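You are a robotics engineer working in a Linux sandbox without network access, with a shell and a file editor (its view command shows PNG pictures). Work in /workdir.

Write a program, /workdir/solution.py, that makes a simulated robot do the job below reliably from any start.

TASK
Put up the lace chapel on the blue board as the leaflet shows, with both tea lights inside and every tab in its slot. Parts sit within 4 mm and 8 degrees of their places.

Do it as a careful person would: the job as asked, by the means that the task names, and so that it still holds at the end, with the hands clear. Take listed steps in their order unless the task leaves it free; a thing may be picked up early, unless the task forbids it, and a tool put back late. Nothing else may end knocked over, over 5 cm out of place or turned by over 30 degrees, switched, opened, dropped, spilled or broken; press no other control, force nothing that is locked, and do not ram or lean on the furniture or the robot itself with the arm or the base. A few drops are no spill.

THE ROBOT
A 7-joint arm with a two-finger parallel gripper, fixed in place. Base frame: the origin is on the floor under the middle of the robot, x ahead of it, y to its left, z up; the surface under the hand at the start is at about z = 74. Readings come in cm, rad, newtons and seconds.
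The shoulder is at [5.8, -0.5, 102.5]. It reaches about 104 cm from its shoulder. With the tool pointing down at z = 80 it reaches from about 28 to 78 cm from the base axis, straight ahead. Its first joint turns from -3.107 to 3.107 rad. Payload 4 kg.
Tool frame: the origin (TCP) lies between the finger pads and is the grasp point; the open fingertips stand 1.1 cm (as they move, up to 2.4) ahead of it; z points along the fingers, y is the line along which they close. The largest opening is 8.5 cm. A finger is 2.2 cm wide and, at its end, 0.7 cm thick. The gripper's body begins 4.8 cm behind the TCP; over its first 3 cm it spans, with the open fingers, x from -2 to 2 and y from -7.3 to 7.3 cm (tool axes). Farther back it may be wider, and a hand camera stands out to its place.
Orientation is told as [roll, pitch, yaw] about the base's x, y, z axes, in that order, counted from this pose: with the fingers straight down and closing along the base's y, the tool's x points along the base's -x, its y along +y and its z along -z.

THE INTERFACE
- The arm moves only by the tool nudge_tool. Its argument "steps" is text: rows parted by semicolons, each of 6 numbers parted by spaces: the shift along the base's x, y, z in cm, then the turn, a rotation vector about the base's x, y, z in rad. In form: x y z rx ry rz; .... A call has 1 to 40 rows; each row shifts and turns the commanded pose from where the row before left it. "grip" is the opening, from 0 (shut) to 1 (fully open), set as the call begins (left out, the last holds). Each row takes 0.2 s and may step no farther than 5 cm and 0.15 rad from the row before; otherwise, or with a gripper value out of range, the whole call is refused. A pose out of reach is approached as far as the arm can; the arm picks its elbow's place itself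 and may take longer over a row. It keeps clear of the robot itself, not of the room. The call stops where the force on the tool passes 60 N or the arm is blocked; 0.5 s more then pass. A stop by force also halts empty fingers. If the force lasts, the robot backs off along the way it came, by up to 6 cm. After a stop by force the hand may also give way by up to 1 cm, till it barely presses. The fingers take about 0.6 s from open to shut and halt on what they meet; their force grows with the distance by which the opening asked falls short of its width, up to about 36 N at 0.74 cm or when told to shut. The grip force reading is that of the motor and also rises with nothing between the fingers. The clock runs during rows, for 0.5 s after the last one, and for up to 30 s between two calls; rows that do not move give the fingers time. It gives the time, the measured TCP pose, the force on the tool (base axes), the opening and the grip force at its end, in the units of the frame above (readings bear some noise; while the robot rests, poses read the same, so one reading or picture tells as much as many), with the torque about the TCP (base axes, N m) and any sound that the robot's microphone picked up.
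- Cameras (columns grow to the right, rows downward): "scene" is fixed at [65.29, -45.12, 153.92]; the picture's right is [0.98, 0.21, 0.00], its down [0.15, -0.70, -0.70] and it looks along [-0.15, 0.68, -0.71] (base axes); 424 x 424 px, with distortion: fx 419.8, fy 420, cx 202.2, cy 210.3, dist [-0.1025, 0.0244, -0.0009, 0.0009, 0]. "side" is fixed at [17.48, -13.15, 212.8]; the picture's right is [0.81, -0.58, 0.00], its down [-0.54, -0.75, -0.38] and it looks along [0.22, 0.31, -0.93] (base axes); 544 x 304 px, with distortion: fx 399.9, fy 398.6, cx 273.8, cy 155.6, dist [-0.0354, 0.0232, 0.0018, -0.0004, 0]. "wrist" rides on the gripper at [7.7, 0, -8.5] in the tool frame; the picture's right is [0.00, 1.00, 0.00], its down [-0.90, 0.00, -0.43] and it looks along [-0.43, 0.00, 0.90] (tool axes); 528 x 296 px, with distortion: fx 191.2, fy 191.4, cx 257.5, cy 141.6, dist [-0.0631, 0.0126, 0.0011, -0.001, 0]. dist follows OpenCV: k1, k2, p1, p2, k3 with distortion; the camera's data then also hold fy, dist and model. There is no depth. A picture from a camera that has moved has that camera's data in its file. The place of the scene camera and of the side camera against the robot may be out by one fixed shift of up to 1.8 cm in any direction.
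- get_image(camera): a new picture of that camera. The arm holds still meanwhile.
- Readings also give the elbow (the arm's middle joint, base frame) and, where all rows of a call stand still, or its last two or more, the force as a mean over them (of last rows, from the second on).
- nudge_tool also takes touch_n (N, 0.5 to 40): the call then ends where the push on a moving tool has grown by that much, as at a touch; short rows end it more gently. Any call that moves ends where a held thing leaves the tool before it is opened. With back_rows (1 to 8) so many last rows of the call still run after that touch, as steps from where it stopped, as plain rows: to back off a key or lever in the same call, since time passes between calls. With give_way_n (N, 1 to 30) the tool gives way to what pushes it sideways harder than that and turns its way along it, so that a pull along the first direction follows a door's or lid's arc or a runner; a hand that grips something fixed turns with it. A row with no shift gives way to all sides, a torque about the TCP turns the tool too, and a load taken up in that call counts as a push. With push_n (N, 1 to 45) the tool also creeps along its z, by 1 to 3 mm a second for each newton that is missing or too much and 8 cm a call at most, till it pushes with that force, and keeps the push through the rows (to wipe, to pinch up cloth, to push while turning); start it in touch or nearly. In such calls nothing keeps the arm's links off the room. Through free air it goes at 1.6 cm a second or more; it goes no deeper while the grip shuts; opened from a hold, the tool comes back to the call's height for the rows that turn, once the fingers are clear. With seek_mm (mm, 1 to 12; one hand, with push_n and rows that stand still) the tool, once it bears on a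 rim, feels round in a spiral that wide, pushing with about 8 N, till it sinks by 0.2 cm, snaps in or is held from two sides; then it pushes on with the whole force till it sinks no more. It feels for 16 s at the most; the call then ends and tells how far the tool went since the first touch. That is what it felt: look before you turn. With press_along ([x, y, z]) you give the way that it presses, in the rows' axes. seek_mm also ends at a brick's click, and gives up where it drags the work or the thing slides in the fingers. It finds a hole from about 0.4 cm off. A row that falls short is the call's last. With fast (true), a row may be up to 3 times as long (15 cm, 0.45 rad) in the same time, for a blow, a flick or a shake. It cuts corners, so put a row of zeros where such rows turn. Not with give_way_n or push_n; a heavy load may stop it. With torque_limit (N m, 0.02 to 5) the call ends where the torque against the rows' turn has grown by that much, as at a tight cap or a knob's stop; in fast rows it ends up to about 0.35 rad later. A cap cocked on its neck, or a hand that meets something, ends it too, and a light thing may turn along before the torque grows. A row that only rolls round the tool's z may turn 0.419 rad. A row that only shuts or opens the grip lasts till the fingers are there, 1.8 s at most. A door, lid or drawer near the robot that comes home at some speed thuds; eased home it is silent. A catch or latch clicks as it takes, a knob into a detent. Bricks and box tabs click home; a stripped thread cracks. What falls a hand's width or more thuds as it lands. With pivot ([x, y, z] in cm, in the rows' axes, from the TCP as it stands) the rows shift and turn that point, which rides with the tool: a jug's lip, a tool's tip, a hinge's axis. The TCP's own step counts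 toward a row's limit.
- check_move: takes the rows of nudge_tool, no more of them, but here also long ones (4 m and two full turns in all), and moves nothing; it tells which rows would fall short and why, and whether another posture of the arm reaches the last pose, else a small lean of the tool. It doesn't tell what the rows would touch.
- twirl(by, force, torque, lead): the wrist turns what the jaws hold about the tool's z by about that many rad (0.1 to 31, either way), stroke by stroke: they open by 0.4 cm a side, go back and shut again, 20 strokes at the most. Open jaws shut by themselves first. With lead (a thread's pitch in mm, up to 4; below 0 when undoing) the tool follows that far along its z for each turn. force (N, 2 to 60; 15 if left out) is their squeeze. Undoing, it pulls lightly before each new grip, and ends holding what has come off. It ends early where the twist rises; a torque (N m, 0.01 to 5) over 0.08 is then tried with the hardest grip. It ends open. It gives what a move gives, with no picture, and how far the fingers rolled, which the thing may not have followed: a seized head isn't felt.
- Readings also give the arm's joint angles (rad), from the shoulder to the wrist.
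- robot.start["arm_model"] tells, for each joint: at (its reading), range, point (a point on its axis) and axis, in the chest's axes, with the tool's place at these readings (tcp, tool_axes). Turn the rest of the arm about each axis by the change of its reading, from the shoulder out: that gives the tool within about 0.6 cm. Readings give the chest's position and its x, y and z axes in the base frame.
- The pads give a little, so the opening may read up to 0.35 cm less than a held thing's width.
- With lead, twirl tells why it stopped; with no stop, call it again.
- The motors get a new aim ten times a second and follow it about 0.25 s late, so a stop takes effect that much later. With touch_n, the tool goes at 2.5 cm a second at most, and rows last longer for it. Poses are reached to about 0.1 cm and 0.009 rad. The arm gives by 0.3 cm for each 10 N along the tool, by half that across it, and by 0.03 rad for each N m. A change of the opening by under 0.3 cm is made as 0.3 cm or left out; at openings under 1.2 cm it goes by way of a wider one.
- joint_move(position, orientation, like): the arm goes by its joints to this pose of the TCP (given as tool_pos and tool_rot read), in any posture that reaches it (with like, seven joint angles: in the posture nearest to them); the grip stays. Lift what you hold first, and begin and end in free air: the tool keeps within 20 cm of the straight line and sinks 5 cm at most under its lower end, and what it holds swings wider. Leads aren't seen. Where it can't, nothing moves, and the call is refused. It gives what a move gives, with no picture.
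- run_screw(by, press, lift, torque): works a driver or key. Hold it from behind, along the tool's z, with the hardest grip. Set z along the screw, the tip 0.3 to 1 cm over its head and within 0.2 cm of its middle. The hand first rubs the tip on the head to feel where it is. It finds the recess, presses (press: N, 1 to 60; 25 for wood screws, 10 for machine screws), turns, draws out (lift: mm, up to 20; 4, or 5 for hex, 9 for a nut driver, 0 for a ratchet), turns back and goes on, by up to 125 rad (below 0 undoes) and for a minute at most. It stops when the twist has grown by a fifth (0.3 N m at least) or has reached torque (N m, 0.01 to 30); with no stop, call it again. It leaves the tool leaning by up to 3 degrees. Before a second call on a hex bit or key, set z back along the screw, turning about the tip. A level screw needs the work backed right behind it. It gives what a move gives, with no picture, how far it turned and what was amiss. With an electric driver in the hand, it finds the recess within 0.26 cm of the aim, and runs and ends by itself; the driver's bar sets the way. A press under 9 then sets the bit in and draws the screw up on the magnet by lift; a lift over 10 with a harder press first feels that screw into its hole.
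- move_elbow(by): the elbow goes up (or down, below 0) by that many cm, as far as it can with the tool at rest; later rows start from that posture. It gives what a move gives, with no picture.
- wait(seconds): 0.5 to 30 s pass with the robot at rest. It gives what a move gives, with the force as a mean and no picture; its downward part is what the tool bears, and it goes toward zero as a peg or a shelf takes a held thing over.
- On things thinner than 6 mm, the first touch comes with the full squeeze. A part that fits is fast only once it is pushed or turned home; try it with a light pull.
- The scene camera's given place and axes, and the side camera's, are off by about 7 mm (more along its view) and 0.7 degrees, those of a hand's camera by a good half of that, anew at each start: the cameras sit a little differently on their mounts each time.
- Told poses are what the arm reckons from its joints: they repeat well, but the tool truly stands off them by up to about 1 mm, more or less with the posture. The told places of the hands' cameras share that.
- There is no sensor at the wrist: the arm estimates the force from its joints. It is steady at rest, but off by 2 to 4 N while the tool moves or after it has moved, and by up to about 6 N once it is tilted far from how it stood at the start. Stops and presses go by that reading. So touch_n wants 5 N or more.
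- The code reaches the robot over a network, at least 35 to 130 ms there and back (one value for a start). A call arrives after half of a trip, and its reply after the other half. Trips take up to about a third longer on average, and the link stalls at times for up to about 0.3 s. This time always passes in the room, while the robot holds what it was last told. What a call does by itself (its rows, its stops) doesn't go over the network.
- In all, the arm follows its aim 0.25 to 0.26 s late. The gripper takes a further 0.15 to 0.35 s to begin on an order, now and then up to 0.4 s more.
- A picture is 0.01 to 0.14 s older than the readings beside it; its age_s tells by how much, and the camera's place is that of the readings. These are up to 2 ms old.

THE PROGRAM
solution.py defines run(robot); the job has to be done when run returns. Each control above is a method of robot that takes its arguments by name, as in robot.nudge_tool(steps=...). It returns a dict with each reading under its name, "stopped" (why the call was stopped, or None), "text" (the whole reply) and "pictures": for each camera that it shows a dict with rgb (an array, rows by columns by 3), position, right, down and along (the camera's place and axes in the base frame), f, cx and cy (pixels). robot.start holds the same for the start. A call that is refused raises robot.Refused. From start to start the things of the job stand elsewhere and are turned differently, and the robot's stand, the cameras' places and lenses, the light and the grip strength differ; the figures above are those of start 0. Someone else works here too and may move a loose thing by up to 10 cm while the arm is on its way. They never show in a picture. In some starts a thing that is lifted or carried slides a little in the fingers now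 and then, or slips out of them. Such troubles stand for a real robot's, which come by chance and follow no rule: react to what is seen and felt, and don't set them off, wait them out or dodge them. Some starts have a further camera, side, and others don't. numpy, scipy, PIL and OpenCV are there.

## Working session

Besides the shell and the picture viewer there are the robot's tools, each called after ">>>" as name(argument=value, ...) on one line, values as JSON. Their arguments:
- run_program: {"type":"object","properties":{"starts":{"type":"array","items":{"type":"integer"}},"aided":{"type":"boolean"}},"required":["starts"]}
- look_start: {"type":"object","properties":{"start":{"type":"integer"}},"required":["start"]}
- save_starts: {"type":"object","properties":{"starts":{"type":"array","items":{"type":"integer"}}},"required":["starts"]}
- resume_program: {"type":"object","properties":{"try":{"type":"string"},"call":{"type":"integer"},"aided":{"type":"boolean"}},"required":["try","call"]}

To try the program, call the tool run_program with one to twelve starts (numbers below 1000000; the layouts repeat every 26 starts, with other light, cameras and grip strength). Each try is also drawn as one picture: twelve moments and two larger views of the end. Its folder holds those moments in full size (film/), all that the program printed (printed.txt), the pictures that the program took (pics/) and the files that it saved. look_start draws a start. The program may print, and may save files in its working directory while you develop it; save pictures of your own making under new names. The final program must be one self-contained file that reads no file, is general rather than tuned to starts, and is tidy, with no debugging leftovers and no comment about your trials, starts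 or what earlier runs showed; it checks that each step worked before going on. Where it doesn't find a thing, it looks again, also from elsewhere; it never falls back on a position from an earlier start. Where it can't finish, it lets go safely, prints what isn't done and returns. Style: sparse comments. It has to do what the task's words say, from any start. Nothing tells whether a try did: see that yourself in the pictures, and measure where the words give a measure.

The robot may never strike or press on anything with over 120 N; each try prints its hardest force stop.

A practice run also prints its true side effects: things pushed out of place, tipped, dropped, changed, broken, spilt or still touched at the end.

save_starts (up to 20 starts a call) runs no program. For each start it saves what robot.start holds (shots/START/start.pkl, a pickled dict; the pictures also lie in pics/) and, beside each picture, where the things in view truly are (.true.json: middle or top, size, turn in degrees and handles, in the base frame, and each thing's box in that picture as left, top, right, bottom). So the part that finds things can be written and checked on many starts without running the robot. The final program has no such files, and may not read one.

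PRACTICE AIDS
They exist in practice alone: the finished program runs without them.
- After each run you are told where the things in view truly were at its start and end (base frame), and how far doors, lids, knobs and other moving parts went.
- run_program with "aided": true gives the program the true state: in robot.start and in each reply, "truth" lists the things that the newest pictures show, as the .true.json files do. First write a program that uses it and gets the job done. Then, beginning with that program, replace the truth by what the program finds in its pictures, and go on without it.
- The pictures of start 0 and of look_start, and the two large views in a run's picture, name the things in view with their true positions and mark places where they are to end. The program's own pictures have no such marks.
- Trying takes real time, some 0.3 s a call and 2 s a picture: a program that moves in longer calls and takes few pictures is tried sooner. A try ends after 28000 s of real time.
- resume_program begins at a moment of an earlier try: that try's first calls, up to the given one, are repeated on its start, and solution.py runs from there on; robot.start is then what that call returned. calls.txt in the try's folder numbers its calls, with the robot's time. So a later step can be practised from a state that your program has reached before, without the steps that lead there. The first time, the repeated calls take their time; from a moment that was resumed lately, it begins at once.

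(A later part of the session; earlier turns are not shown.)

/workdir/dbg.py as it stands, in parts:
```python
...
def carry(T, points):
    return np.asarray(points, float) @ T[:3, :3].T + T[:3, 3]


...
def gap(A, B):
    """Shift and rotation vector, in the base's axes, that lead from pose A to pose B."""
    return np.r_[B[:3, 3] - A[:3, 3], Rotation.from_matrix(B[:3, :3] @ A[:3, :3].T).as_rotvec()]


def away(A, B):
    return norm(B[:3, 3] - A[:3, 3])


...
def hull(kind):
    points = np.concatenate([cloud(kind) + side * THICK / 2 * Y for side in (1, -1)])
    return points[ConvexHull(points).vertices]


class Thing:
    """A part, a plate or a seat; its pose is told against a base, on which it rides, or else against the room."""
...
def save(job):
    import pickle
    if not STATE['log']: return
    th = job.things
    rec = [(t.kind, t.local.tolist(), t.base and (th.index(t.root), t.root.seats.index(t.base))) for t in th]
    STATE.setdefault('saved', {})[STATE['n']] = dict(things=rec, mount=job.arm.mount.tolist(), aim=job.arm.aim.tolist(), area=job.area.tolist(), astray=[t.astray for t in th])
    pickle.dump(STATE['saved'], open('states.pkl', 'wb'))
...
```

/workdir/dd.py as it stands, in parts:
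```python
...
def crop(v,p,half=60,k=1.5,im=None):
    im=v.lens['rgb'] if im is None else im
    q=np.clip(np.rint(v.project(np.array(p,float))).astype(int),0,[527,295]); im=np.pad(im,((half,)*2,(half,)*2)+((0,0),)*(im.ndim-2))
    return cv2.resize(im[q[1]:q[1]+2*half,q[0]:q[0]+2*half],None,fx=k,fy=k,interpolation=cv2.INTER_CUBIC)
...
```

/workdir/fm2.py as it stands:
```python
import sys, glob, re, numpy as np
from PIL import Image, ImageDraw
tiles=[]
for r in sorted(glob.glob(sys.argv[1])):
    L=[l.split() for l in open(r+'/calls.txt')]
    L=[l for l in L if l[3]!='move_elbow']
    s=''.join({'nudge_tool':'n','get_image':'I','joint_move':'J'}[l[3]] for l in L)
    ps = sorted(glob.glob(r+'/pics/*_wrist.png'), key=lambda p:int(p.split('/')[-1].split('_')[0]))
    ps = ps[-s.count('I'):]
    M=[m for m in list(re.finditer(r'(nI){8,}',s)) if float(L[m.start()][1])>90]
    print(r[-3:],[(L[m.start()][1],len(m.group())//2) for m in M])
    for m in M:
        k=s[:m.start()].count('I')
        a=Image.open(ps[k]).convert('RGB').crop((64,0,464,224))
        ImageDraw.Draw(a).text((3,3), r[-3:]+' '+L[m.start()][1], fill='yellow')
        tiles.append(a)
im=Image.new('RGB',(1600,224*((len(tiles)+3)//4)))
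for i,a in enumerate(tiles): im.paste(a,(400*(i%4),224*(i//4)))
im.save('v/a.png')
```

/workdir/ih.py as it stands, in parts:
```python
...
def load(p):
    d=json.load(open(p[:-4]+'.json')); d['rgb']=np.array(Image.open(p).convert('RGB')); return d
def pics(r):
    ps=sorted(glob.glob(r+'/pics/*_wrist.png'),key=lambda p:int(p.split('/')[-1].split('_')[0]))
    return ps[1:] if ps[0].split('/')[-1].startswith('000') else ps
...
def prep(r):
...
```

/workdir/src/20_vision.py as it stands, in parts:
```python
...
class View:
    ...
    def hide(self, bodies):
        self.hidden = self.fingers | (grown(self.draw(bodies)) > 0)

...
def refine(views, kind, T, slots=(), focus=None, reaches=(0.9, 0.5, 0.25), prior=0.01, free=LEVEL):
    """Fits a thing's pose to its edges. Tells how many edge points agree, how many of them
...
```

>>> run_program(starts=[677,678,679,680,681,682,683,684,685,686,687,688])

```text
start 677: the program ran to its end; ended at 1007 s after 705 calls; force stops 0; side effects: none; picture: runs/081_start677/film.png
truly, at the start (base frame, cm): blue slotted board middle [48.0, -20.2, 75.1], turned -105.0 degrees; lace fence middle [35.5, 3.4, 76.8], turned -90.0 degrees; lace fence middle [39.3, 3.4, 76.8], turned -90.0 degrees; lace fence middle [43.1, 3.4, 76.8], turned -90.0 degrees; lace fence middle [46.9, 3.4, 76.8], turned -90.0 degrees; tall lace wall middle [50.8, 3.4, 81.1], turned -90.0 degrees; tall lace wall middle [54.6, 3.5, 81.1], turned -90.0 degrees; tall lace wall middle [58.4, 3.5, 81.1], turned -90.0 degrees; tall lace wall middle [62.2, 3.5, 81.1], turned -90.0 degrees; lace fir middle [28.3, -48.5, 79.2], turned -87.0 degrees; lace fir middle [32.1, -48.2, 79.2], turned -87.0 degrees; lace fir middle [35.8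, -48.0, 79.2], turned -87.0 degrees; long lace wall middle [39.6, -47.8, 77.9], turned -87.0 degrees; long lace wall middle [43.4, -47.6, 77.9], turned -87.0 degrees; lace gable middle [47.2, -47.4, 79.9], turned -87.0 degrees; lace gable middle [51.0, -47.2, 79.9], turned -87.0 degrees
truly, at the end (base frame, cm): blue slotted board middle [48.0, -20.1, 75.1], turned -105.0 degrees; lace fence middle [45.0, -7.0, 76.8], turned -104.0 degrees; lace fence middle [43.4, -13.1, 76.8], turned 75.0 degrees; lace fence middle [40.6, -24.0, 76.8], turned 75.0 degrees; lace fence middle [38.9, -30.2, 76.8], turned 76.0 degrees; tall lace wall middle [49.8, -13.6, 81.1], turned 75.0 degrees; tall lace wall middle [51.7, -16.8, 81.1], turned 165.0 degrees; tall lace wall middle [53.0, -11.7, 81.1], turned 165.0 degrees; tall lace wall middle [55.0, -15.0, 81.1], turned 75.0 degrees; lace fir middle [49.9, -34.5, 79.2], turned -104.0 degrees; lace fir middle [44.1, -32.9, 79.2], turned -105.0 degrees; lace fir middle [55.7, -8.3, 79.2], turned 75.0 degrees; long lace wall middle [46.2, -23.7, 77.9], turned -105.0 degrees; long lace wall middle [53.2, -25.5, 77.9], turned -105.0 degrees; lace gable middle [51.0, -19.3, 79.9], turned -15.0 degrees; lace gable middle [48.3, -29.9, 79.9], turned -15.0 degrees
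The chapel is up.

start 678: the program ran to its end; ended at 1356 s after 897 calls; force stops 0; side effects: none; picture: runs/081_start678/film.png
truly, at the start (base frame, cm): blue slotted board middle [61.3, 10.5, 75.1], turned -123.0 degrees; lace fence middle [30.3, 21.8, 76.8], turned -45.0 degrees; lace fence middle [33.0, 24.5, 76.8], turned -45.0 degrees; lace fence middle [35.7, 27.2, 76.8], turned -45.0 degrees; lace fence middle [38.4, 29.9, 76.8], turned -45.0 degrees; tall lace wall middle [41.2, 32.7, 81.1], turned -45.0 degrees; tall lace wall middle [43.9, 35.4, 81.1], turned -45.0 degrees; tall lace wall middle [46.5, 38.1, 81.1], turned -45.0 degrees; tall lace wall middle [49.2, 40.7, 81.1], turned -45.0 degrees; lace fir middle [65.6, -16.3, 79.2], turned -50.0 degrees; lace fir middle [68.5, -13.8, 79.2], turned -50.0 degrees; lace fir middle [71.4, -11.4, 79.2], turned -50.0 degrees; long lace wall middle [74.3, -8.9, 77.9], turned -50.0 degrees; long lace wall middle [77.2, -6.5, 77.9], turned -50.0 degrees; lace gable middle [80.1, -4.0, 79.9], turned -50.0 degrees; lace gable middle [83.0, -1.6, 79.9], turned -50.0 degrees
truly, at the end (base frame, cm): blue slotted board middle [61.3, 10.5, 75.1], turned -122.0 degrees; lace fence middle [59.1, 18.6, 76.8], turned -122.0 degrees; lace fence middle [62.5, 24.0, 76.8], turned 58.0 degrees; lace fence middle [53.1, 9.2, 76.8], turned 58.0 degrees; lace fence middle [49.6, 3.7, 76.8], turned 58.0 degrees; tall lace wall middle [65.0, 16.3, 81.1], turned 58.0 degrees; tall lace wall middle [65.8, 12.5, 81.1], turned -33.0 degrees; tall lace wall middle [68.7, 17.1, 81.1], turned -32.0 degrees; tall lace wall middle [69.5, 13.3, 81.1], turned 58.0 degrees; lace fir middle [53.7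, -0.5, 79.2], turned 58.0 degrees; lace fir middle [58.7, -3.8, 79.2], turned 58.0 degrees; lace fir middle [72.3, 19.4, 79.2], turned 58.0 degrees; long lace wall middle [64.6, 3.9, 77.9], turned 58.0 degrees; long lace wall middle [58.5, 7.6, 77.9], turned 58.0 degrees; lace gable middle [58.6, 1.1, 79.9], turned -32.0 degrees; lace gable middle [64.5, 10.4, 79.9], turned -32.0 degrees
The chapel is up.

start 679: the program ran to its end; ended at 959 s after 692 calls; force stops 0; side effects: none; picture: runs/081_start679/film.png
truly, at the start (base frame, cm): blue slotted board middle [49.2, 28.7, 75.1], turned -65.0 degrees; lace fence middle [24.2, 39.3, 76.8], turned -45.0 degrees; lace fence middle [26.9, 42.0, 76.8], turned -45.0 degrees; lace fence middle [29.6, 44.7, 76.8], turned -45.0 degrees; lace fence middle [32.3, 47.4, 76.8], turned -45.0 degrees; tall lace wall middle [35.1, 50.1, 81.1], turned -45.0 degrees; tall lace wall middle [37.8, 52.8, 81.1], turned -45.0 degrees; tall lace wall middle [40.5, 55.5, 81.1], turned -45.0 degrees; tall lace wall middle [43.2, 58.2, 81.1], turned -45.0 degrees; lace fir middle [61.8, 4.4, 79.2], turned -48.0 degrees; lace fir middle [64.6, 7.0, 79.2], turned -48.0 degrees; lace fir middle [67.4, 9.5, 79.2], turned -48.0 degrees; long lace wall middle [70.2, 12.1, 77.9], turned -48.0 degrees; long lace wall middle [73.0, 14.7, 77.9], turned -48.0 degrees; lace gable middle [75.9, 17.2, 79.9], turned -48.0 degrees; lace gable middle [78.7, 19.8, 79.9], turned -48.0 degrees
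truly, at the end (base frame, cm): blue slotted board middle [49.1, 28.6, 75.1], turned -65.0 degrees; lace fence middle [41.1, 31.1, 76.8], turned 115.0 degrees; lace fence middle [38.5, 36.9, 76.8], turned -65.0 degrees; lace fence middle [45.8, 20.9, 76.8], turned -65.0 degrees; lace fence middle [48.4, 15.1, 76.8], turned 115.0 degrees; tall lace wall middle [46.3, 34.7, 81.1], turned -65.0 degrees; tall lace wall middle [47.6, 38.4, 81.1], turned -155.0 degrees; tall lace wall middle [49.9, 33.4, 81.1], turned -155.0 degrees; tall lace wall middle [51.2, 37.0, 81.1], turned -65.0 degrees; lace fir middle [47.6, 42.6, 79.2], turned 114.0 degrees; lace fir middle [54.2, 16.2, 79.2], turned -65.0 degrees; lace fir middle [59.6, 18.7, 79.2], turned -65.0 degrees; long lace wall middle [50.0, 24.7, 77.9], turned 115.0 degrees; long lace wall middle [56.5, 27.6, 77.9], turned 115.0 degrees; lace gable middle [55.5, 21.2, 79.9], turned 25.0 degrees; lace gable middle [50.9, 31.2, 79.9], turned 25.0 degrees
The chapel is up.

start 680: the program ran to its end; ended at 960 s after 678 calls; force stops 0; side effects: none; picture: runs/081_start680/film.png
truly, at the start (base frame, cm): blue slotted board middle [49.7, -22.7, 75.1], turned 177.0 degrees; lace fence middle [32.1, -5.9, 76.8], turned -83.0 degrees; lace fence middle [35.9, -5.5, 76.8], turned -83.0 degrees; lace fence middle [39.7, -5.0, 76.8], turned -83.0 degrees; lace fence middle [43.4, -4.5, 76.8], turned -83.0 degrees; tall lace wall middle [47.3, -4.0, 81.1], turned -83.0 degrees; tall lace wall middle [51.1, -3.5, 81.1], turned -83.0 degrees; tall lace wall middle [54.9, -3.1, 81.1], turned -83.0 degrees; tall lace wall middle [58.6, -2.6, 81.1], turned -83.0 degrees; lace fir middle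 [35.6, -58.9, 79.2], turned -70.0 degrees; lace fir middle [39.2, -57.6, 79.2], turned -70.0 degrees; lace fir middle [42.7, -56.3, 79.2], turned -70.0 degrees; long lace wall middle [46.3, -55.0, 77.9], turned -70.0 degrees; long lace wall middle [49.9, -53.6, 77.9], turned -70.0 degrees; lace gable middle [53.4, -52.3, 79.9], turned -70.0 degrees; lace gable middle [57.0, -51.0, 79.9], turned -70.0 degrees
truly, at the end (base frame, cm): blue slotted board middle [49.7, -22.7, 75.1], turned 177.0 degrees; lace fence middle [55.6, -16.8, 76.8], turned -3.0 degrees; lace fence middle [44.4, -16.2, 76.8], turned -3.0 degrees; lace fence middle [38.0, -15.8, 76.8], turned -3.0 degrees; lace fence middle [62.0, -17.2, 76.8], turned -3.0 degrees; tall lace wall middle [53.6, -25.7, 81.1], turned -93.0 degrees; tall lace wall middle [56.4, -23.2, 81.1], turned -3.0 degrees; tall lace wall middle [56.1, -28.6, 81.1], turned -3.0 degrees; tall lace wall middle [58.9, -26.0, 81.1], turned -93.0 degrees; lace fir middle [36.0, -27.4, 79.2], turned -3.0 degrees; lace fir middle [36.3, -21.4, 79.2], turned -3.0 degrees; lace fir middle [62.7, -27.9, 79.2], turned 177.0 degrees; long lace wall middle [45.4, -28.8, 77.9], turned -3.0 degrees; long lace wall middle [45.8, -21.7, 77.9], turned -3.0 degrees; lace gable middle [40.1, -24.9, 79.9], turned -93.0 degrees; lace gable middle [51.1, -25.5, 79.9], turned -93.0 degrees
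The chapel is up.

start 681: the program ran to its end; ended at 912 s after 653 calls; force stops 0; side effects: none; picture: runs/081_start681/film.png
truly, at the start (base frame, cm): blue slotted board middle [47.4, 28.0, 75.1], turned -40.0 degrees; lace fence middle [18.6, 31.8, 76.8], turned -47.0 degrees; lace fence middle [21.4, 34.4, 76.8], turned -47.0 degrees; lace fence middle [24.2, 37.0, 76.8], turned -47.0 degrees; lace fence middle [26.9, 39.6, 76.8], turned -47.0 degrees; tall lace wall middle [29.8, 42.3, 81.1], turned -47.0 degrees; tall lace wall middle [32.6, 44.9, 81.1], turned -47.0 degrees; tall lace wall middle [35.3, 47.5, 81.1], turned -47.0 degrees; tall lace wall middle [38.1, 50.1, 81.1], turned -47.0 degrees; lace fir middle [60.0, -4.7, 79.2], turned -33.0 degrees; lace fir middle [62.1, -1.5, 79.2], turned -33.0 degrees; lace fir middle [64.2, 1.7, 79.2], turned -33.0 degrees; long lace wall middle [66.2, 4.8, 77.9], turned -33.0 degrees; long lace wall middle [68.3, 8.0, 77.9], turned -33.0 degrees; lace gable middle [70.4, 11.2, 79.9], turned -33.0 degrees; lace gable middle [72.5, 14.4, 79.9], turned -33.0 degrees
truly, at the end (base frame, cm): blue slotted board middle [47.4, 28.1, 75.1], turned -40.0 degrees; lace fence middle [34.2, 31.1, 76.8], turned -40.0 degrees; lace fence middle [47.6, 19.7, 76.8], turned 140.0 degrees; lace fence middle [39.1, 27.0, 76.8], turned 140.0 degrees; lace fence middle [52.5, 15.6, 76.8], turned 140.0 degrees; tall lace wall middle [46.1, 32.9, 81.1], turned -131.0 degrees; tall lace wall middle [42.3, 32.5, 81.1], turned 139.0 degrees; tall lace wall middle [45.7, 36.6, 81.1], turned 140.0 degrees; tall lace wall middle [41.9, 36.3, 81.1], turned -130.0 degrees; lace fir middle [57.2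, 19.0, 79.2], turned -40.0 degrees; lace fir middle [61.2, 23.6, 79.2], turned -40.0 degrees; lace fir middle [40.1, 40.2, 79.2], turned 140.0 degrees; long lace wall middle [49.8, 24.9, 77.9], turned -40.0 degrees; long lace wall middle [54.5, 30.4, 77.9], turned -40.0 degrees; lace gable middle [56.3, 24.1, 79.9], turned 50.0 degrees; lace gable middle [48.0, 31.2, 79.9], turned 50.0 degrees
The chapel is up.

start 682: the program ran to its end; ended at 1070 s after 774 calls; force stops 0; side effects: none; picture: runs/081_start682/film.png
truly, at the start (base frame, cm): blue slotted board middle [45.5, 25.8, 75.1], turned 134.0 degrees; lace fence middle [22.3, 36.8, 76.8], turned -45.0 degrees; lace fence middle [25.0, 39.5, 76.8], turned -45.0 degrees; lace fence middle [27.7, 42.2, 76.8], turned -45.0 degrees; lace fence middle [30.4, 44.9, 76.8], turned -45.0 degrees; tall lace wall middle [33.1, 47.7, 81.1], turned -45.0 degrees; tall lace wall middle [35.8, 50.3, 81.1], turned -45.0 degrees; tall lace wall middle [38.5, 53.0, 81.1], turned -45.0 degrees; tall lace wall middle [41.2, 55.7, 81.1], turned -45.0 degrees; lace fir middle [61.7, 4.4, 79.2], turned -38.0 degrees; lace fir middle [64.0, 7.4, 79.2], turned -38.0 degrees; lace fir middle [66.4, 10.4, 79.2], turned -38.0 degrees; long lace wall middle [68.7, 13.4, 77.9], turned -38.0 degrees; long lace wall middle [71.0, 16.4, 77.9], turned -38.0 degrees; lace gable middle [73.4, 19.4, 79.9], turned -38.0 degrees; lace gable middle [75.7, 22.4, 79.9], turned -38.0 degrees
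truly, at the end (base frame, cm): blue slotted board middle [45.5, 25.7, 75.1], turned 134.0 degrees; lace fence middle [58.4, 21.5, 76.8], turned 134.0 degrees; lace fence middle [53.9, 26.0, 76.8], turned -46.0 degrees; lace fence middle [46.1, 34.1, 76.8], turned 134.0 degrees; lace fence middle [41.6, 38.7, 76.8], turned -46.0 degrees; tall lace wall middle [46.4, 20.9, 81.1], turned -136.0 degrees; tall lace wall middle [50.3, 20.8, 81.1], turned 134.0 degrees; tall lace wall middle [50.2, 17.0, 81.1], turned -136.0 degrees; tall lace wall middle [46.4, 17.0, 81.1], turned 134.0 degrees; lace fir middle [32.3, 31.5, 79.2], turned 134.0 degrees; lace fir middle [51.6, 13.0, 79.2], turned -46.0 degrees; lace fir middle [36.6, 35.7, 79.2], turned 134.0 degrees; long lace wall middle [38.2, 24.1, 77.9], turned -46.0 degrees; long lace wall middle [43.4, 29.1, 77.9], turned -46.0 degrees; lace gable middle [37.0, 30.5, 79.9], turned 44.0 degrees; lace gable middle [44.6, 22.6, 79.9], turned 44.0 degrees
The chapel is up.

start 683: the program ran to its end; ended at 2557 s after 1394 calls; force stops 0; side effects: none; picture: runs/081_start683/film.png
truly, at the start (base frame, cm): blue slotted board middle [45.7, 26.4, 75.1], turned -40.0 degrees; lace fence middle [18.8, 32.9, 76.8], turned -45.0 degrees; lace fence middle [21.4, 35.6, 76.8], turned -45.0 degrees; lace fence middle [24.1, 38.3, 76.8], turned -45.0 degrees; lace fence middle [26.8, 41.0, 76.8], turned -45.0 degrees; tall lace wall middle [29.5, 43.8, 81.1], turned -45.0 degrees; tall lace wall middle [32.2, 46.5, 81.1], turned -45.0 degrees; tall lace wall middle [34.9, 49.2, 81.1], turned -45.0 degrees; tall lace wall middle [37.5, 51.9, 81.1], turned -45.0 degrees; lace fir middle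 [58.0, 2.8, 79.2], turned -53.0 degrees; lace fir middle [61.1, 5.1, 79.2], turned -53.0 degrees; lace fir middle [64.1, 7.4, 79.2], turned -53.0 degrees; long lace wall middle [67.2, 9.6, 77.9], turned -53.0 degrees; long lace wall middle [70.2, 11.9, 77.9], turned -53.0 degrees; lace gable middle [73.3, 14.2, 79.9], turned -53.0 degrees; lace gable middle [76.3, 16.4, 79.9], turned -53.0 degrees
truly, at the end (base frame, cm): blue slotted board middle [44.7, 26.7, 75.1], turned -42.0 degrees; lace fence middle [31.6, 30.1, 76.8], turned -42.0 degrees; lace fence middle [36.3, 25.8, 76.8], turned 138.0 degrees; lace fence middle [44.8, 18.3, 76.8], turned 138.0 degrees; lace fence middle [49.6, 14.1, 76.8], turned 138.0 degrees; tall lace wall middle [39.6, 31.3, 81.1], turned -41.0 degrees; tall lace wall middle [39.4, 35.1, 81.1], turned -132.0 degrees; tall lace wall middle [43.5, 31.5, 81.1], turned -132.0 degrees; tall lace wall middle [43.2, 35.3, 81.1], turned 138.0 degrees; lace fir middle [37.7, 39.0, 79.2], turned 138.0 degrees; lace fir middle [54.3, 17.5, 79.2], turned 138.0 degrees; lace fir middle [58.3, 21.9, 79.2], turned -42.0 degrees; long lace wall middle [47.0, 23.6, 77.9], turned -42.0 degrees; long lace wall middle [51.9, 28.9, 77.9], turned -42.0 degrees; lace gable middle [53.6, 22.6, 79.9], turned 48.0 degrees; lace gable middle [45.4, 29.9, 79.9], turned 49.0 degrees
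The chapel is up.

start 684: the program ran to its end; ended at 925 s after 671 calls; force stops 0; side effects: none; picture: runs/081_start684/film.png
truly, at the start (base frame, cm): blue slotted board middle [39.2, -24.0, 75.1], turned -105.0 degrees; lace fence middle [31.0, 0.3, 76.8], turned -87.0 degrees; lace fence middle [34.8, 0.5, 76.8], turned -87.0 degrees; lace fence middle [38.6, 0.7, 76.8], turned -87.0 degrees; lace fence middle [42.4, 0.9, 76.8], turned -87.0 degrees; tall lace wall middle [46.3, 1.1, 81.1], turned -87.0 degrees; tall lace wall middle [50.1, 1.3, 81.1], turned -87.0 degrees; tall lace wall middle [53.9, 1.5, 81.1], turned -87.0 degrees; tall lace wall middle [57.7, 1.7, 81.1], turned -87.0 degrees; lace fir middle [34.4, -50.4, 79.2], turned -87.0 degrees; lace fir middle [38.2, -50.2, 79.2], turned -87.0 degrees; lace fir middle [42.0, -50.0, 79.2], turned -87.0 degrees; long lace wall middle [45.8, -49.9, 77.9], turned -87.0 degrees; long lace wall middle [49.6, -49.7, 77.9], turned -87.0 degrees; lace gable middle [53.4, -49.5, 79.9], turned -87.0 degrees; lace gable middle [57.2, -49.3, 79.9], turned -87.0 degrees
truly, at the end (base frame, cm): blue slotted board middle [39.1, -24.0, 75.1], turned -105.0 degrees; lace fence middle [34.6, -16.9, 76.8], turned 75.0 degrees; lace fence middle [36.3, -10.8, 76.8], turned 75.0 degrees; lace fence middle [31.7, -27.8, 76.8], turned -105.0 degrees; lace fence middle [30.0, -33.9, 76.8], turned -105.0 degrees; tall lace wall middle [42.9, -20.7, 81.1], turned -15.0 degrees; tall lace wall middle [40.9, -17.4, 81.1], turned -105.0 degrees; tall lace wall middle [44.3, -15.5, 81.1], turned -15.0 degrees; tall lace wall middle [46.2, -18.8, 81.1], turned -105.0 degrees; lace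 fir middle [41.0, -38.3, 79.2], turned -105.0 degrees; lace fir middle [47.0, -12.3, 79.2], turned 75.0 degrees; lace fir middle [35.2, -36.8, 79.2], turned -105.0 degrees; long lace wall middle [37.3, -27.6, 77.9], turned -105.0 degrees; long lace wall middle [44.3, -29.4, 77.9], turned -105.0 degrees; lace gable middle [39.4, -33.8, 79.9], turned -15.0 degrees; lace gable middle [42.3, -23.2, 79.9], turned -15.0 degrees
The chapel is up.

start 685: the program ran to its end; ended at 931 s after 667 calls; force stops 0; side effects: none; picture: runs/081_start685/film.png
truly, at the start (base frame, cm): blue slotted board middle [43.4, -23.8, 75.1], turned 176.0 degrees; lace fence middle [38.0, -6.7, 76.8], turned -83.0 degrees; lace fence middle [41.8, -6.2, 76.8], turned -83.0 degrees; lace fence middle [45.6, -5.8, 76.8], turned -83.0 degrees; lace fence middle [49.3, -5.3, 76.8], turned -83.0 degrees; tall lace wall middle [53.2, -4.9, 81.1], turned -83.0 degrees; tall lace wall middle [57.0, -4.4, 81.1], turned -83.0 degrees; tall lace wall middle [60.8, -4.0, 81.1], turned -83.0 degrees; tall lace wall middle [64.6, -3.5, 81.1], turned -83.0 degrees; lace fir middle [33.8, -51.5, 79.2], turned -102.0 degrees; lace fir middle [37.5, -52.2, 79.2], turned -102.0 degrees; lace fir middle [41.2, -53.0, 79.2], turned -102.0 degrees; long lace wall middle [45.0, -53.8, 77.9], turned -102.0 degrees; long lace wall middle [48.7, -54.6, 77.9], turned -102.0 degrees; lace gable middle [52.4, -55.3, 79.9], turned -102.0 degrees; lace gable middle [56.1, -56.1, 79.9], turned -102.0 degrees
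truly, at the end (base frame, cm): blue slotted board middle [43.4, -23.7, 75.1], turned 176.0 degrees; lace fence middle [49.4, -17.9, 76.8], turned 176.0 degrees; lace fence middle [38.2, -17.1, 76.8], turned -4.0 degrees; lace fence middle [31.8, -16.6, 76.8], turned -4.0 degrees; lace fence middle [55.8, -18.3, 76.8], turned -4.0 degrees; tall lace wall middle [50.2, -24.2, 81.1], turned -4.0 degrees; tall lace wall middle [52.6, -27.1, 81.1], turned -94.0 degrees; tall lace wall middle [47.4, -26.7, 81.1], turned -94.0 degrees; tall lace wall middle [49.7, -29.6, 81.1], turned -4.0 degrees; lace fir middle [30.1, -22.2, 79.2], turned -4.0 degrees; lace fir middle [56.5, -29.1, 79.2], turned -4.0 degrees; lace fir middle [29.6, -28.2, 79.2], turned -4.0 degrees; long lace wall middle [39.1, -29.8, 77.9], turned -4.0 degrees; long lace wall middle [39.6, -22.6, 77.9], turned -4.0 degrees; lace gable middle [44.8, -26.6, 79.9], turned -94.0 degrees; lace gable middle [33.8, -25.8, 79.9], turned 86.0 degrees
The chapel is up.

start 686: the program ran to its end; ended at 911 s after 629 calls; force stops 0; side effects: none; picture: runs/081_start686/film.png
truly, at the start (base frame, cm): blue slotted board middle [46.4, -27.4, 75.1], turned -156.0 degrees; lace fence middle [30.1, -7.2, 76.8], turned -88.0 degrees; lace fence middle [33.9, -7.1, 76.8], turned -88.0 degrees; lace fence middle [37.7, -6.9, 76.8], turned -88.0 degrees; lace fence middle [41.5, -6.8, 76.8], turned -88.0 degrees; tall lace wall middle [45.5, -6.6, 81.1], turned -88.0 degrees; tall lace wall middle [49.3, -6.4, 81.1], turned -88.0 degrees; tall lace wall middle [53.1, -6.3, 81.1], turned -88.0 degrees; tall lace wall middle [56.9, -6.1, 81.1], turned -88.0 degrees; lace fir middle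 [39.1, -58.4, 79.2], turned -86.0 degrees; lace fir middle [42.9, -58.2, 79.2], turned -86.0 degrees; lace fir middle [46.7, -57.9, 79.2], turned -86.0 degrees; long lace wall middle [50.5, -57.6, 77.9], turned -86.0 degrees; long lace wall middle [54.3, -57.4, 77.9], turned -86.0 degrees; lace gable middle [58.1, -57.1, 79.9], turned -86.0 degrees; lace gable middle [61.9, -56.8, 79.9], turned -86.0 degrees
truly, at the end (base frame, cm): blue slotted board middle [46.3, -27.3, 75.1], turned -156.0 degrees; lace fence middle [48.9, -19.4, 76.8], turned -156.0 degrees; lace fence middle [54.9, -16.8, 76.8], turned 24.0 degrees; lace fence middle [38.7, -23.8, 76.8], turned 24.0 degrees; lace fence middle [32.9, -26.4, 76.8], turned 24.0 degrees; tall lace wall middle [51.2, -28.2, 81.1], turned -66.0 degrees; tall lace wall middle [52.6, -24.7, 81.1], turned 24.0 degrees; tall lace wall middle [56.1, -26.1, 81.1], turned -66.0 degrees; tall lace wall middle [54.8, -29.6, 81.1], turned 23.0 degrees; lace fir middle [33.8, -32.2, 79.2], turned 24.0 degrees; lace fir middle [36.3, -37.7, 79.2], turned 24.0 degrees; lace fir middle [60.4, -26.0, 79.2], turned -156.0 degrees; long lace wall middle [42.5, -28.1, 77.9], turned 24.0 degrees; long lace wall middle [45.3, -34.7, 77.9], turned 24.0 degrees; lace gable middle [49.0, -29.1, 79.9], turned -66.0 degrees; lace gable middle [38.9, -33.6, 79.9], turned 114.0 degrees
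The chapel is up.

start 687: the program ran to its end; ended at 1154 s after 752 calls; force stops 0; side effects: none; picture: runs/081_start687/film.png
truly, at the start (base frame, cm): blue slotted board middle [63.2, 21.0, 75.1], turned 52.0 degrees; lace fence middle [37.4, 27.6, 76.8], turned -53.0 degrees; lace fence middle [40.4, 29.9, 76.8], turned -53.0 degrees; lace fence middle [43.5, 32.1, 76.8], turned -53.0 degrees; lace fence middle [46.5, 34.4, 76.8], turned -53.0 degrees; tall lace wall middle [49.7, 36.8, 81.1], turned -53.0 degrees; tall lace wall middle [52.7, 39.0, 81.1], turned -53.0 degrees; tall lace wall middle [55.8, 41.3, 81.1], turned -53.0 degrees; tall lace wall middle [58.8, 43.6, 81.1], turned -53.0 degrees; lace fir middle [66.1, -3.1, 79.2], turned -47.0 degrees; lace fir middle [68.9, -0.5, 79.2], turned -47.0 degrees; lace fir middle [71.7, 2.1, 79.2], turned -47.0 degrees; long lace wall middle [74.5, 4.7, 77.9], turned -47.0 degrees; long lace wall middle [77.3, 7.3, 77.9], turned -47.0 degrees; lace gable middle [80.1, 9.8, 79.9], turned -47.0 degrees; lace gable middle [82.8, 12.4, 79.9], turned -47.0 degrees
truly, at the end (base frame, cm): blue slotted board middle [63.1, 21.0, 75.1], turned 53.0 degrees; lace fence middle [64.7, 12.7, 76.8], turned -128.0 degrees; lace fence middle [71.5, 21.6, 76.8], turned -127.0 degrees; lace fence middle [60.7, 7.6, 76.8], turned -127.0 degrees; lace fence middle [75.3, 26.7, 76.8], turned -127.0 degrees; tall lace wall middle [58.4, 19.3, 81.1], turned 143.0 degrees; tall lace wall middle [58.9, 15.6, 81.1], turned -128.0 degrees; tall lace wall middle [55.2, 15.2, 81.1], turned 142.0 degrees; tall lace wall middle [54.7, 18.9, 81.1], turned -128.0 degrees; lace fir middle [51.4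, 13.0, 79.2], turned -127.0 degrees; lace fir middle [66.9, 34.9, 79.2], turned 53.0 degrees; lace fir middle [71.7, 31.3, 79.2], turned 53.0 degrees; long lace wall middle [60.4, 27.9, 77.9], turned 53.0 degrees; long lace wall middle [66.1, 23.5, 77.9], turned 53.0 degrees; lace gable middle [66.6, 30.2, 79.9], turned -37.0 degrees; lace gable middle [59.9, 21.4, 79.9], turned -37.0 degrees
The chapel is up.

start 688: the program ran to its end; ended at 913 s after 665 calls; force stops 0; side effects: none; picture: runs/081_start688/film.png
truly, at the start (base frame, cm): blue slotted board middle [57.8, 20.2, 75.1], turned -47.0 degrees; lace fence middle [32.1, 27.1, 76.8], turned -47.0 degrees; lace fence middle [34.9, 29.7, 76.8], turned -47.0 degrees; lace fence middle [37.7, 32.3, 76.8], turned -47.0 degrees; lace fence middle [40.4, 34.9, 76.8], turned -47.0 degrees; tall lace wall middle [43.3, 37.6, 81.1], turned -47.0 degrees; tall lace wall middle [46.1, 40.2, 81.1], turned -47.0 degrees; tall lace wall middle [48.9, 42.8, 81.1], turned -47.0 degrees; tall lace wall middle [51.6, 45.4, 81.1], turned -47.0 degrees; lace fir middle [64.1, -11.3, 79.2], turned -50.0 degrees; lace fir middle [67.0, -8.9, 79.2], turned -50.0 degrees; lace fir middle [69.9, -6.5, 79.2], turned -50.0 degrees; long lace wall middle [72.8, -4.0, 77.9], turned -50.0 degrees; long lace wall middle [75.7, -1.6, 77.9], turned -50.0 degrees; lace gable middle [78.7, 0.8, 79.9], turned -50.0 degrees; lace gable middle [81.6, 3.3, 79.9], turned -50.0 degrees
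truly, at the end (base frame, cm): blue slotted board middle [57.6, 20.1, 75.1], turned -47.0 degrees; lace fence middle [49.3, 20.1, 76.8], turned 133.0 degrees; lace fence middle [44.9, 24.8, 76.8], turned -47.0 degrees; lace fence middle [56.9, 11.8, 76.8], turned 133.0 degrees; lace fence middle [61.2, 7.1, 76.8], turned 133.0 degrees; tall lace wall middle [56.9, 25.0, 81.1], turned -137.0 degrees; tall lace wall middle [53.3, 29.0, 81.1], turned -138.0 degrees; tall lace wall middle [53.2, 25.2, 81.1], turned 133.0 degrees; tall lace wall middle [57.1, 28.9, 81.1], turned 132.0 degrees; lace fir middle [51.9, 33.0, 79.2], turned 133.0 degrees; lace fir middle [66.3, 9.9, 79.2], turned -47.0 degrees; lace fir middle [70.7, 14.0, 79.2], turned -47.0 degrees; long lace wall middle [59.7, 16.7, 77.9], turned -47.0 degrees; long lace wall middle [65.0, 21.6, 77.9], turned -47.0 degrees; lace gable middle [66.0, 15.1, 79.9], turned 43.0 degrees; lace gable middle [58.6, 23.2, 79.9], turned 43.0 degrees
The chapel is up.
```

```bash
cd /workdir; cp -r runs/081_start683/pics keep/pics683; python3 fm2.py 'runs/081_*'; rm -f v/a.png; timeout 500 python3 endq2.py '081_*'
```

```text
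677 [('277.6', 10), ('661.3', 8)]
678 [('133.4', 11), ('424.5', 8), ('524.1', 10), ('751.4', 9), ('1095.8', 10), ('1242.9', 13)]
679 [('490.1', 9)]
680 [('451.4', 9), ('496.6', 10)]
681 [('565.9', 8)]
682 [('575.7', 9)]
683 [('308.7', 8), ('402.1', 8), ('487.2', 8), ('576.4', 8), ('668.4', 10), ('808.4', 8), ('889.4', 10), ('1099.2', 8), ('1211.7', 15), ('1368.1', 8), ('1473.2', 8), ('1532.6', 8), ('1614.3', 8), ('1702.9', 10), ('1863.8', 8), ('1963.7', 8), ('2053.9', 10), ('2138.8', 23), ('2275.0', 38), ('2486.4', 15)]
684 [('134.8', 11), ('602.8', 8)]
685 [('476.9', 9)]
686 [('474.8', 9)]
687 [('139.7', 11), ('468.7', 8), ('563.7', 10), ('782.4', 8)]
688 [('553.2', 8)]
677 board moved 0.1 | spire 0.8mm (z -0.6) 0.6deg (0.88) | roof 0.6mm (z 0.4) 1.7deg (0.91) | light 0.4mm | light 0.6mm
678 board moved 0.0 | spire 2.2mm (z -0.3) 1.9deg (0.84) | roof 1.1mm (z -0.3) 1.0deg (0.84) | light 1.9mm | light 0.7mm
679 board moved 0.3 | spire 1.0mm (z -0.6) 1.0deg (0.90) | roof 0.5mm (z -0.2) 0.6deg (0.86) | light 1.6mm | light 1.2mm
680 board moved 0.1 | spire 1.1mm (z 0.6) 1.7deg (0.88) | roof 0.9mm (z -0.1) 0.5deg (0.84) | light 0.4mm | light 0.0mm
681 board moved 0.0 | spire 0.6mm (z -0.5) 0.6deg (0.91) | roof 0.9mm (z -0.3) 0.6deg (0.86) | light 1.1mm | light 0.1mm
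682 board moved 0.1 | spire 0.9mm (z 0.1) 1.0deg (0.85) | roof 1.8mm (z 0.1) 0.4deg (0.92) | light 1.3mm | light 1.5mm
683 board moved 1.1 | spire 1.3mm (z -0.0) 1.3deg (0.91) | roof 1.7mm (z 1.1) 0.8deg (0.85) | light 8.2mm | light ?
684 board moved 0.1 | spire 1.4mm (z 0.1) 0.8deg (0.85) | roof 0.5mm (z 0.5) 0.8deg (0.93) | light 0.4mm | light 0.1mm
685 board moved 0.1 | spire 1.7mm (z 0.6) 2.3deg (0.91) | roof 0.4mm (z -0.2) 0.9deg (0.81) | light 0.4mm | light 0.9mm
686 board moved 0.1 | spire 1.5mm (z -0.1) 1.2deg (0.87) | roof 0.5mm (z 0.5) 0.6deg (0.96) | light 0.8mm | light 1.7mm
687 board moved 0.0 | spire 0.5mm (z 0.3) 1.0deg (0.89) | roof 0.9mm (z 0.4) 0.4deg (0.88) | light 0.9mm | light 0.7mm
688 board moved 0.2 | spire 0.3mm (z -0.3) 0.8deg (0.84) | roof 0.4mm (z -0.1) 0.3deg (0.89) | light 0.5mm | light 0.8mm
```

View /workdir/v/a.png

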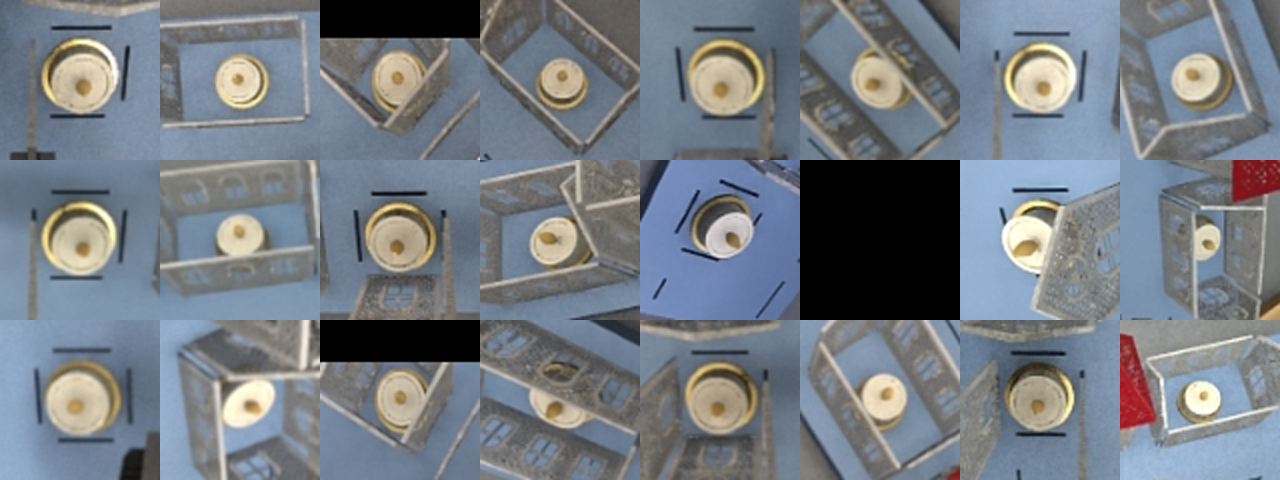

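View /workdir/runs/081_start683/film.png

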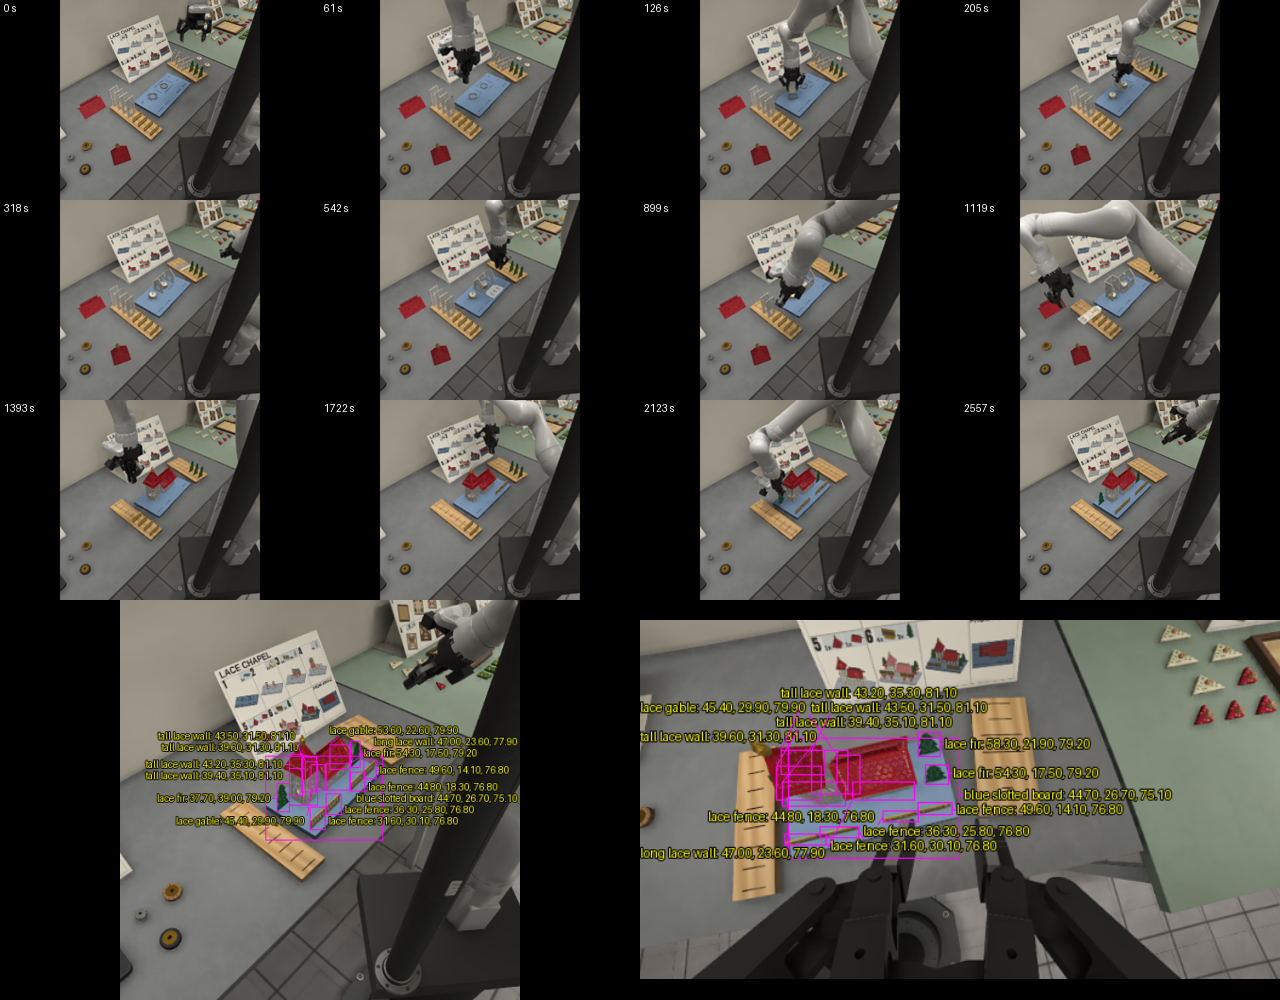

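```bash
cd /workdir && rm -f v/a.png && cat > l683.py <<'E'
from ih import *
from PIL import ImageDraw
r='runs/081_start683'; _,o=prep(r); ps=pics(r); mount=o['mount']
G=[l.split() for l in open(r+'/calls.txt') if 'get_image' in l]; t=[float(g[1]) for g in G]; print(len(ps),len(t))
B=Thing('board',o['board']); tiles=[]
for t0 in (308,402,487,576,668,808,889,1211,1250,1368,1473,1532,1614,1702,1863,1963,2053,2138,2200,2275,2350,2486,2520):
    idx=[i for i in range(len(t)) if t[i]>=t0][:7]; V=[View(load(ps[i]),1.3,mount) for i in idx]
    for _ in range(2):
        for w in V: w.hide([carry(s.pose,hull(s.kind)) for s in B.seats])
        f=refine(V,'board',B.pose,reaches=(1.5,.9,.5,.25))
        if f.share>.4: B.local=f.pose
    out='%d board %s (%.2f)'%(t0,gap(o['board'],B.pose)[[0,1,5]].round(2),f.share)
    if t0<1300:
        for s in B.seats[:2]:
            for w in V: w.hide([])
            f=refine(V,'tea light',s.pose,reaches=(0.5,0.25)); out+=' light %.1fmm n%d'%(10*away(s.pose,f.pose),f.count)
    print(out)
    if t0 in (308,487,1250,1473,1532,1614,1863,1963,2053,2138,2275,2486):
        a=Image.open(ps[idx[1]]).convert('RGB').crop((64,0,464,260)); ImageDraw.Draw(a).text((3,3),str(t0),fill='yellow'); tiles.append(np.array(a))
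Image.fromarray(np.vstack([np.hstack(tiles[i:i+4]) for i in (0,4,8)])).save('v/a.png')
E
python3 l683.py
```

```text
372 372
308 board [0.01 0.04 0.  ] (0.99) light 0.7mm n106 light 0.3mm n159
402 board [0.01 0.01 0.  ] (0.72) light 0.6mm n87 light 0.8mm n132
487 board [-0.01  0.01  0.  ] (1.00) light 0.6mm n154 light 0.3mm n167
576 board [ 0.03 -0.01  0.  ] (0.67) light 0.7mm n89 light 0.7mm n126
668 board [-0.01  0.01  0.  ] (1.00) light 0.6mm n143 light 0.4mm n164
808 board [-0.06 -0.02 -0.  ] (0.92) light 0.8mm n184 light 0.4mm n67
889 board [-0.06 -0.01 -0.  ] (0.89) light 0.7mm n181 light 0.4mm n84
1211 board [-0.03  0.02 -0.  ] (1.00) light 1.0mm n95 light 0.1mm n107
1250 board [-0.04  0.02  0.  ] (1.00) light 0.8mm n98 light 0.4mm n165
1368 board [-0.04  0.05 -0.  ] (1.00)
1473 board [-0.02  0.05  0.  ] (0.91)
1532 board [-1.04  0.37 -0.03] (0.86)
1614 board [-1.06  0.33 -0.03] (1.00)
1702 board [-1.05  0.35 -0.03] (0.98)
1863 board [-1.05  0.39 -0.03] (0.94)
1963 board [-1.06  0.31 -0.03] (1.00)
2053 board [-1.03  0.38 -0.04] (1.00)
2138 board [-1.07  0.36 -0.04] (1.00)
2200 board [-1.08  0.36 -0.04] (1.00)
2275 board [-1.06  0.38 -0.04] (1.00)
2350 board [-1.07  0.37 -0.03] (1.00)
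2486 board [-1.09  0.36 -0.04] (0.99)
2520 board [-1.06  0.35 -0.04] (1.00)
```

View /workdir/v/a.png

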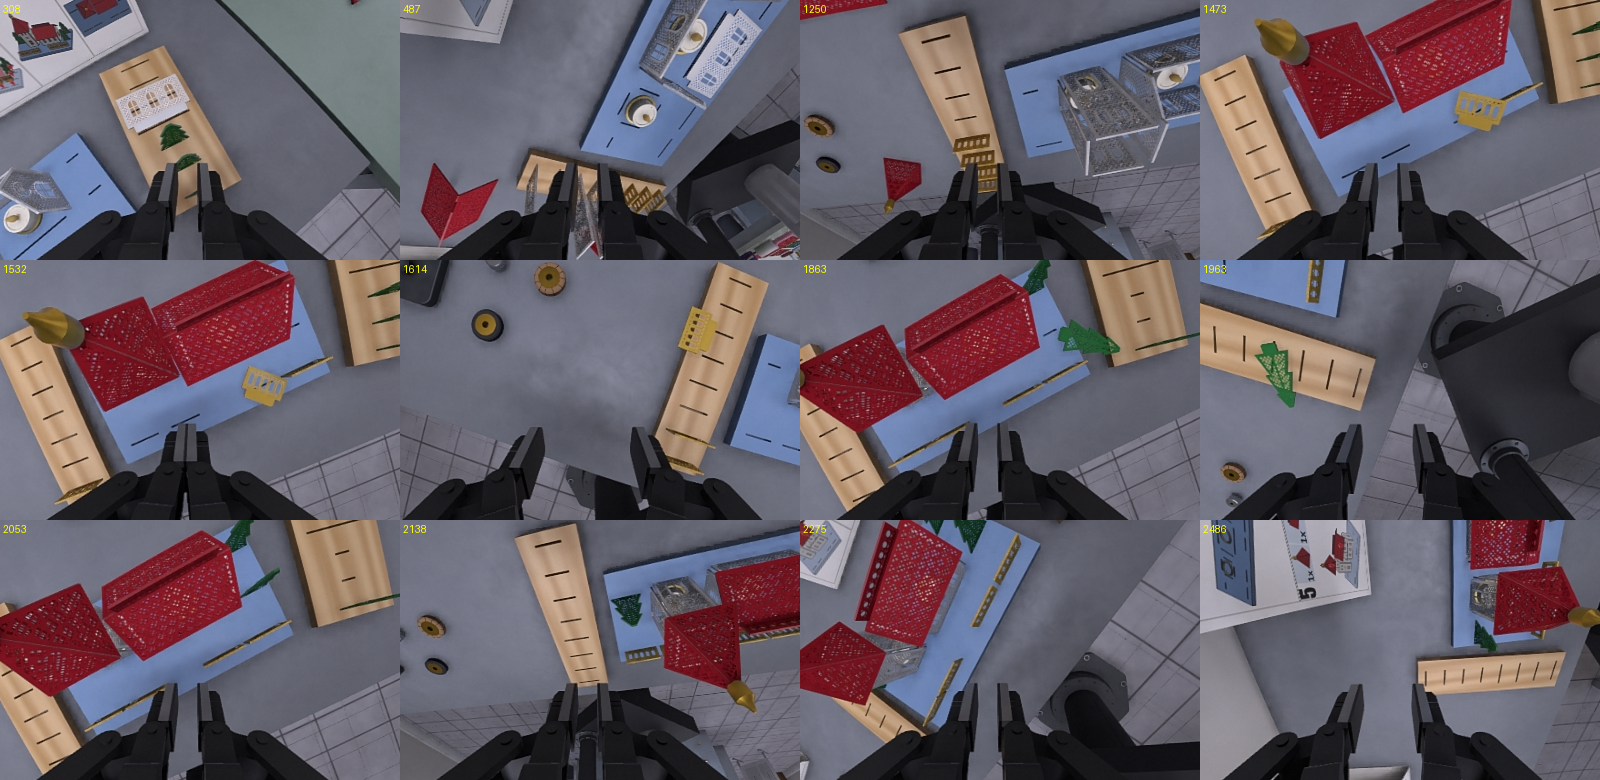

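```bash
cd /workdir && rm -f v/a.png && python3 - <<'E'
from ih import *
from PIL import ImageDraw
tiles=[]
for n,t0 in ((677,277),(678,424),(678,1095),(678,1242),(680,496),(687,468)):
    r=f'runs/081_start{n}'; ps=pics(r); t=[float(l.split()[1]) for l in open(r+'/calls.txt') if 'get_image' in l]
    i=[i for i in range(len(t)) if t[i]>=t0][0]
    for k in (0,3):
        a=Image.open(ps[i+k]).convert('RGB').crop((64,0,464,260)); ImageDraw.Draw(a).text((3,3),f'{n} {t[i+k]}',fill='yellow'); tiles.append(np.array(a))
Image.fromarray(np.vstack([np.hstack(tiles[i:i+4]) for i in (0,4,8)])).save('v/a.png')
E
cmp solution.py keep/final_081.py && cmp solution.py runs/081_start688/solution.py && echo same; grep -nE "open\(|pickle|trace\(|truth|snap\(|hook\(|save\(" solution.py; grep -n "print(" solution.py; awk 'length>120' solution.py | wc -l; grep -n "#" solution.py | cut -c1-140
```

```text
same
1998:        print(f'Not in place: {missing}' if missing else 'The chapel is up.')
2008:        print('Stopped:', trouble)
0
21:DECK = 1.8  # height of the board and the racks
24:PLAY = 0.035  # of a tab in its slot, to each side
26:# Right half of each panel's outline as (x, z), from the foot of the tab upward.
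35:# Where a panel can be pinched across its edges: the width there, and how far along the panel that is.
40:# What each plate takes where: kind, x, y, quarter turns.
218:        self.astray = False  # touched, and not yet known to stand properly
245:# ---------------------------------------------------------------- the hand and the arm
389:# ---------------------------------------------------------------- seeing
646:LEVEL, ANY = (0, 1, 5), range(6)  # the ways in which a pose may change
697:# ---------------------------------------------------------------- finding a part in any attitude
934:# ---------------------------------------------------------------- moving
1026:# ---------------------------------------------------------------- choosing grasps
1028:# The tool's pose in the held part's frame, the widths shut and open, how far the hand comes and goes along its
1029:# fingers, a cost, where the hand stands as it shuts, if the part only then swings into that pose, and whether it
1030:# merely nips the side of a leaning panel.
1033:# Where the fingertips hold a sloping side from its lower edge, and how far that side is off the upright.
1035:# Tilts in which a part can be let go on the table, each with the cost of ending there; roof and spire fall upright.
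1366:# ---------------------------------------------------------------- the job
1368:LIFT = 2.5  # how far a part is drawn up before it travels
1369:EASY, CRAMPED = 60, 150  # the most that such a move may cost
1433:    # The hand turns on the way, at its end or at its beginning.
1744:                # The deck beside the slot tells how far the panel has slid in the fingers.
1756:                # A panel that slides may also turn, which takes its tab along the slot.
1783:                # The loose fingers tip a roof that stands on one eave over its balance.
```

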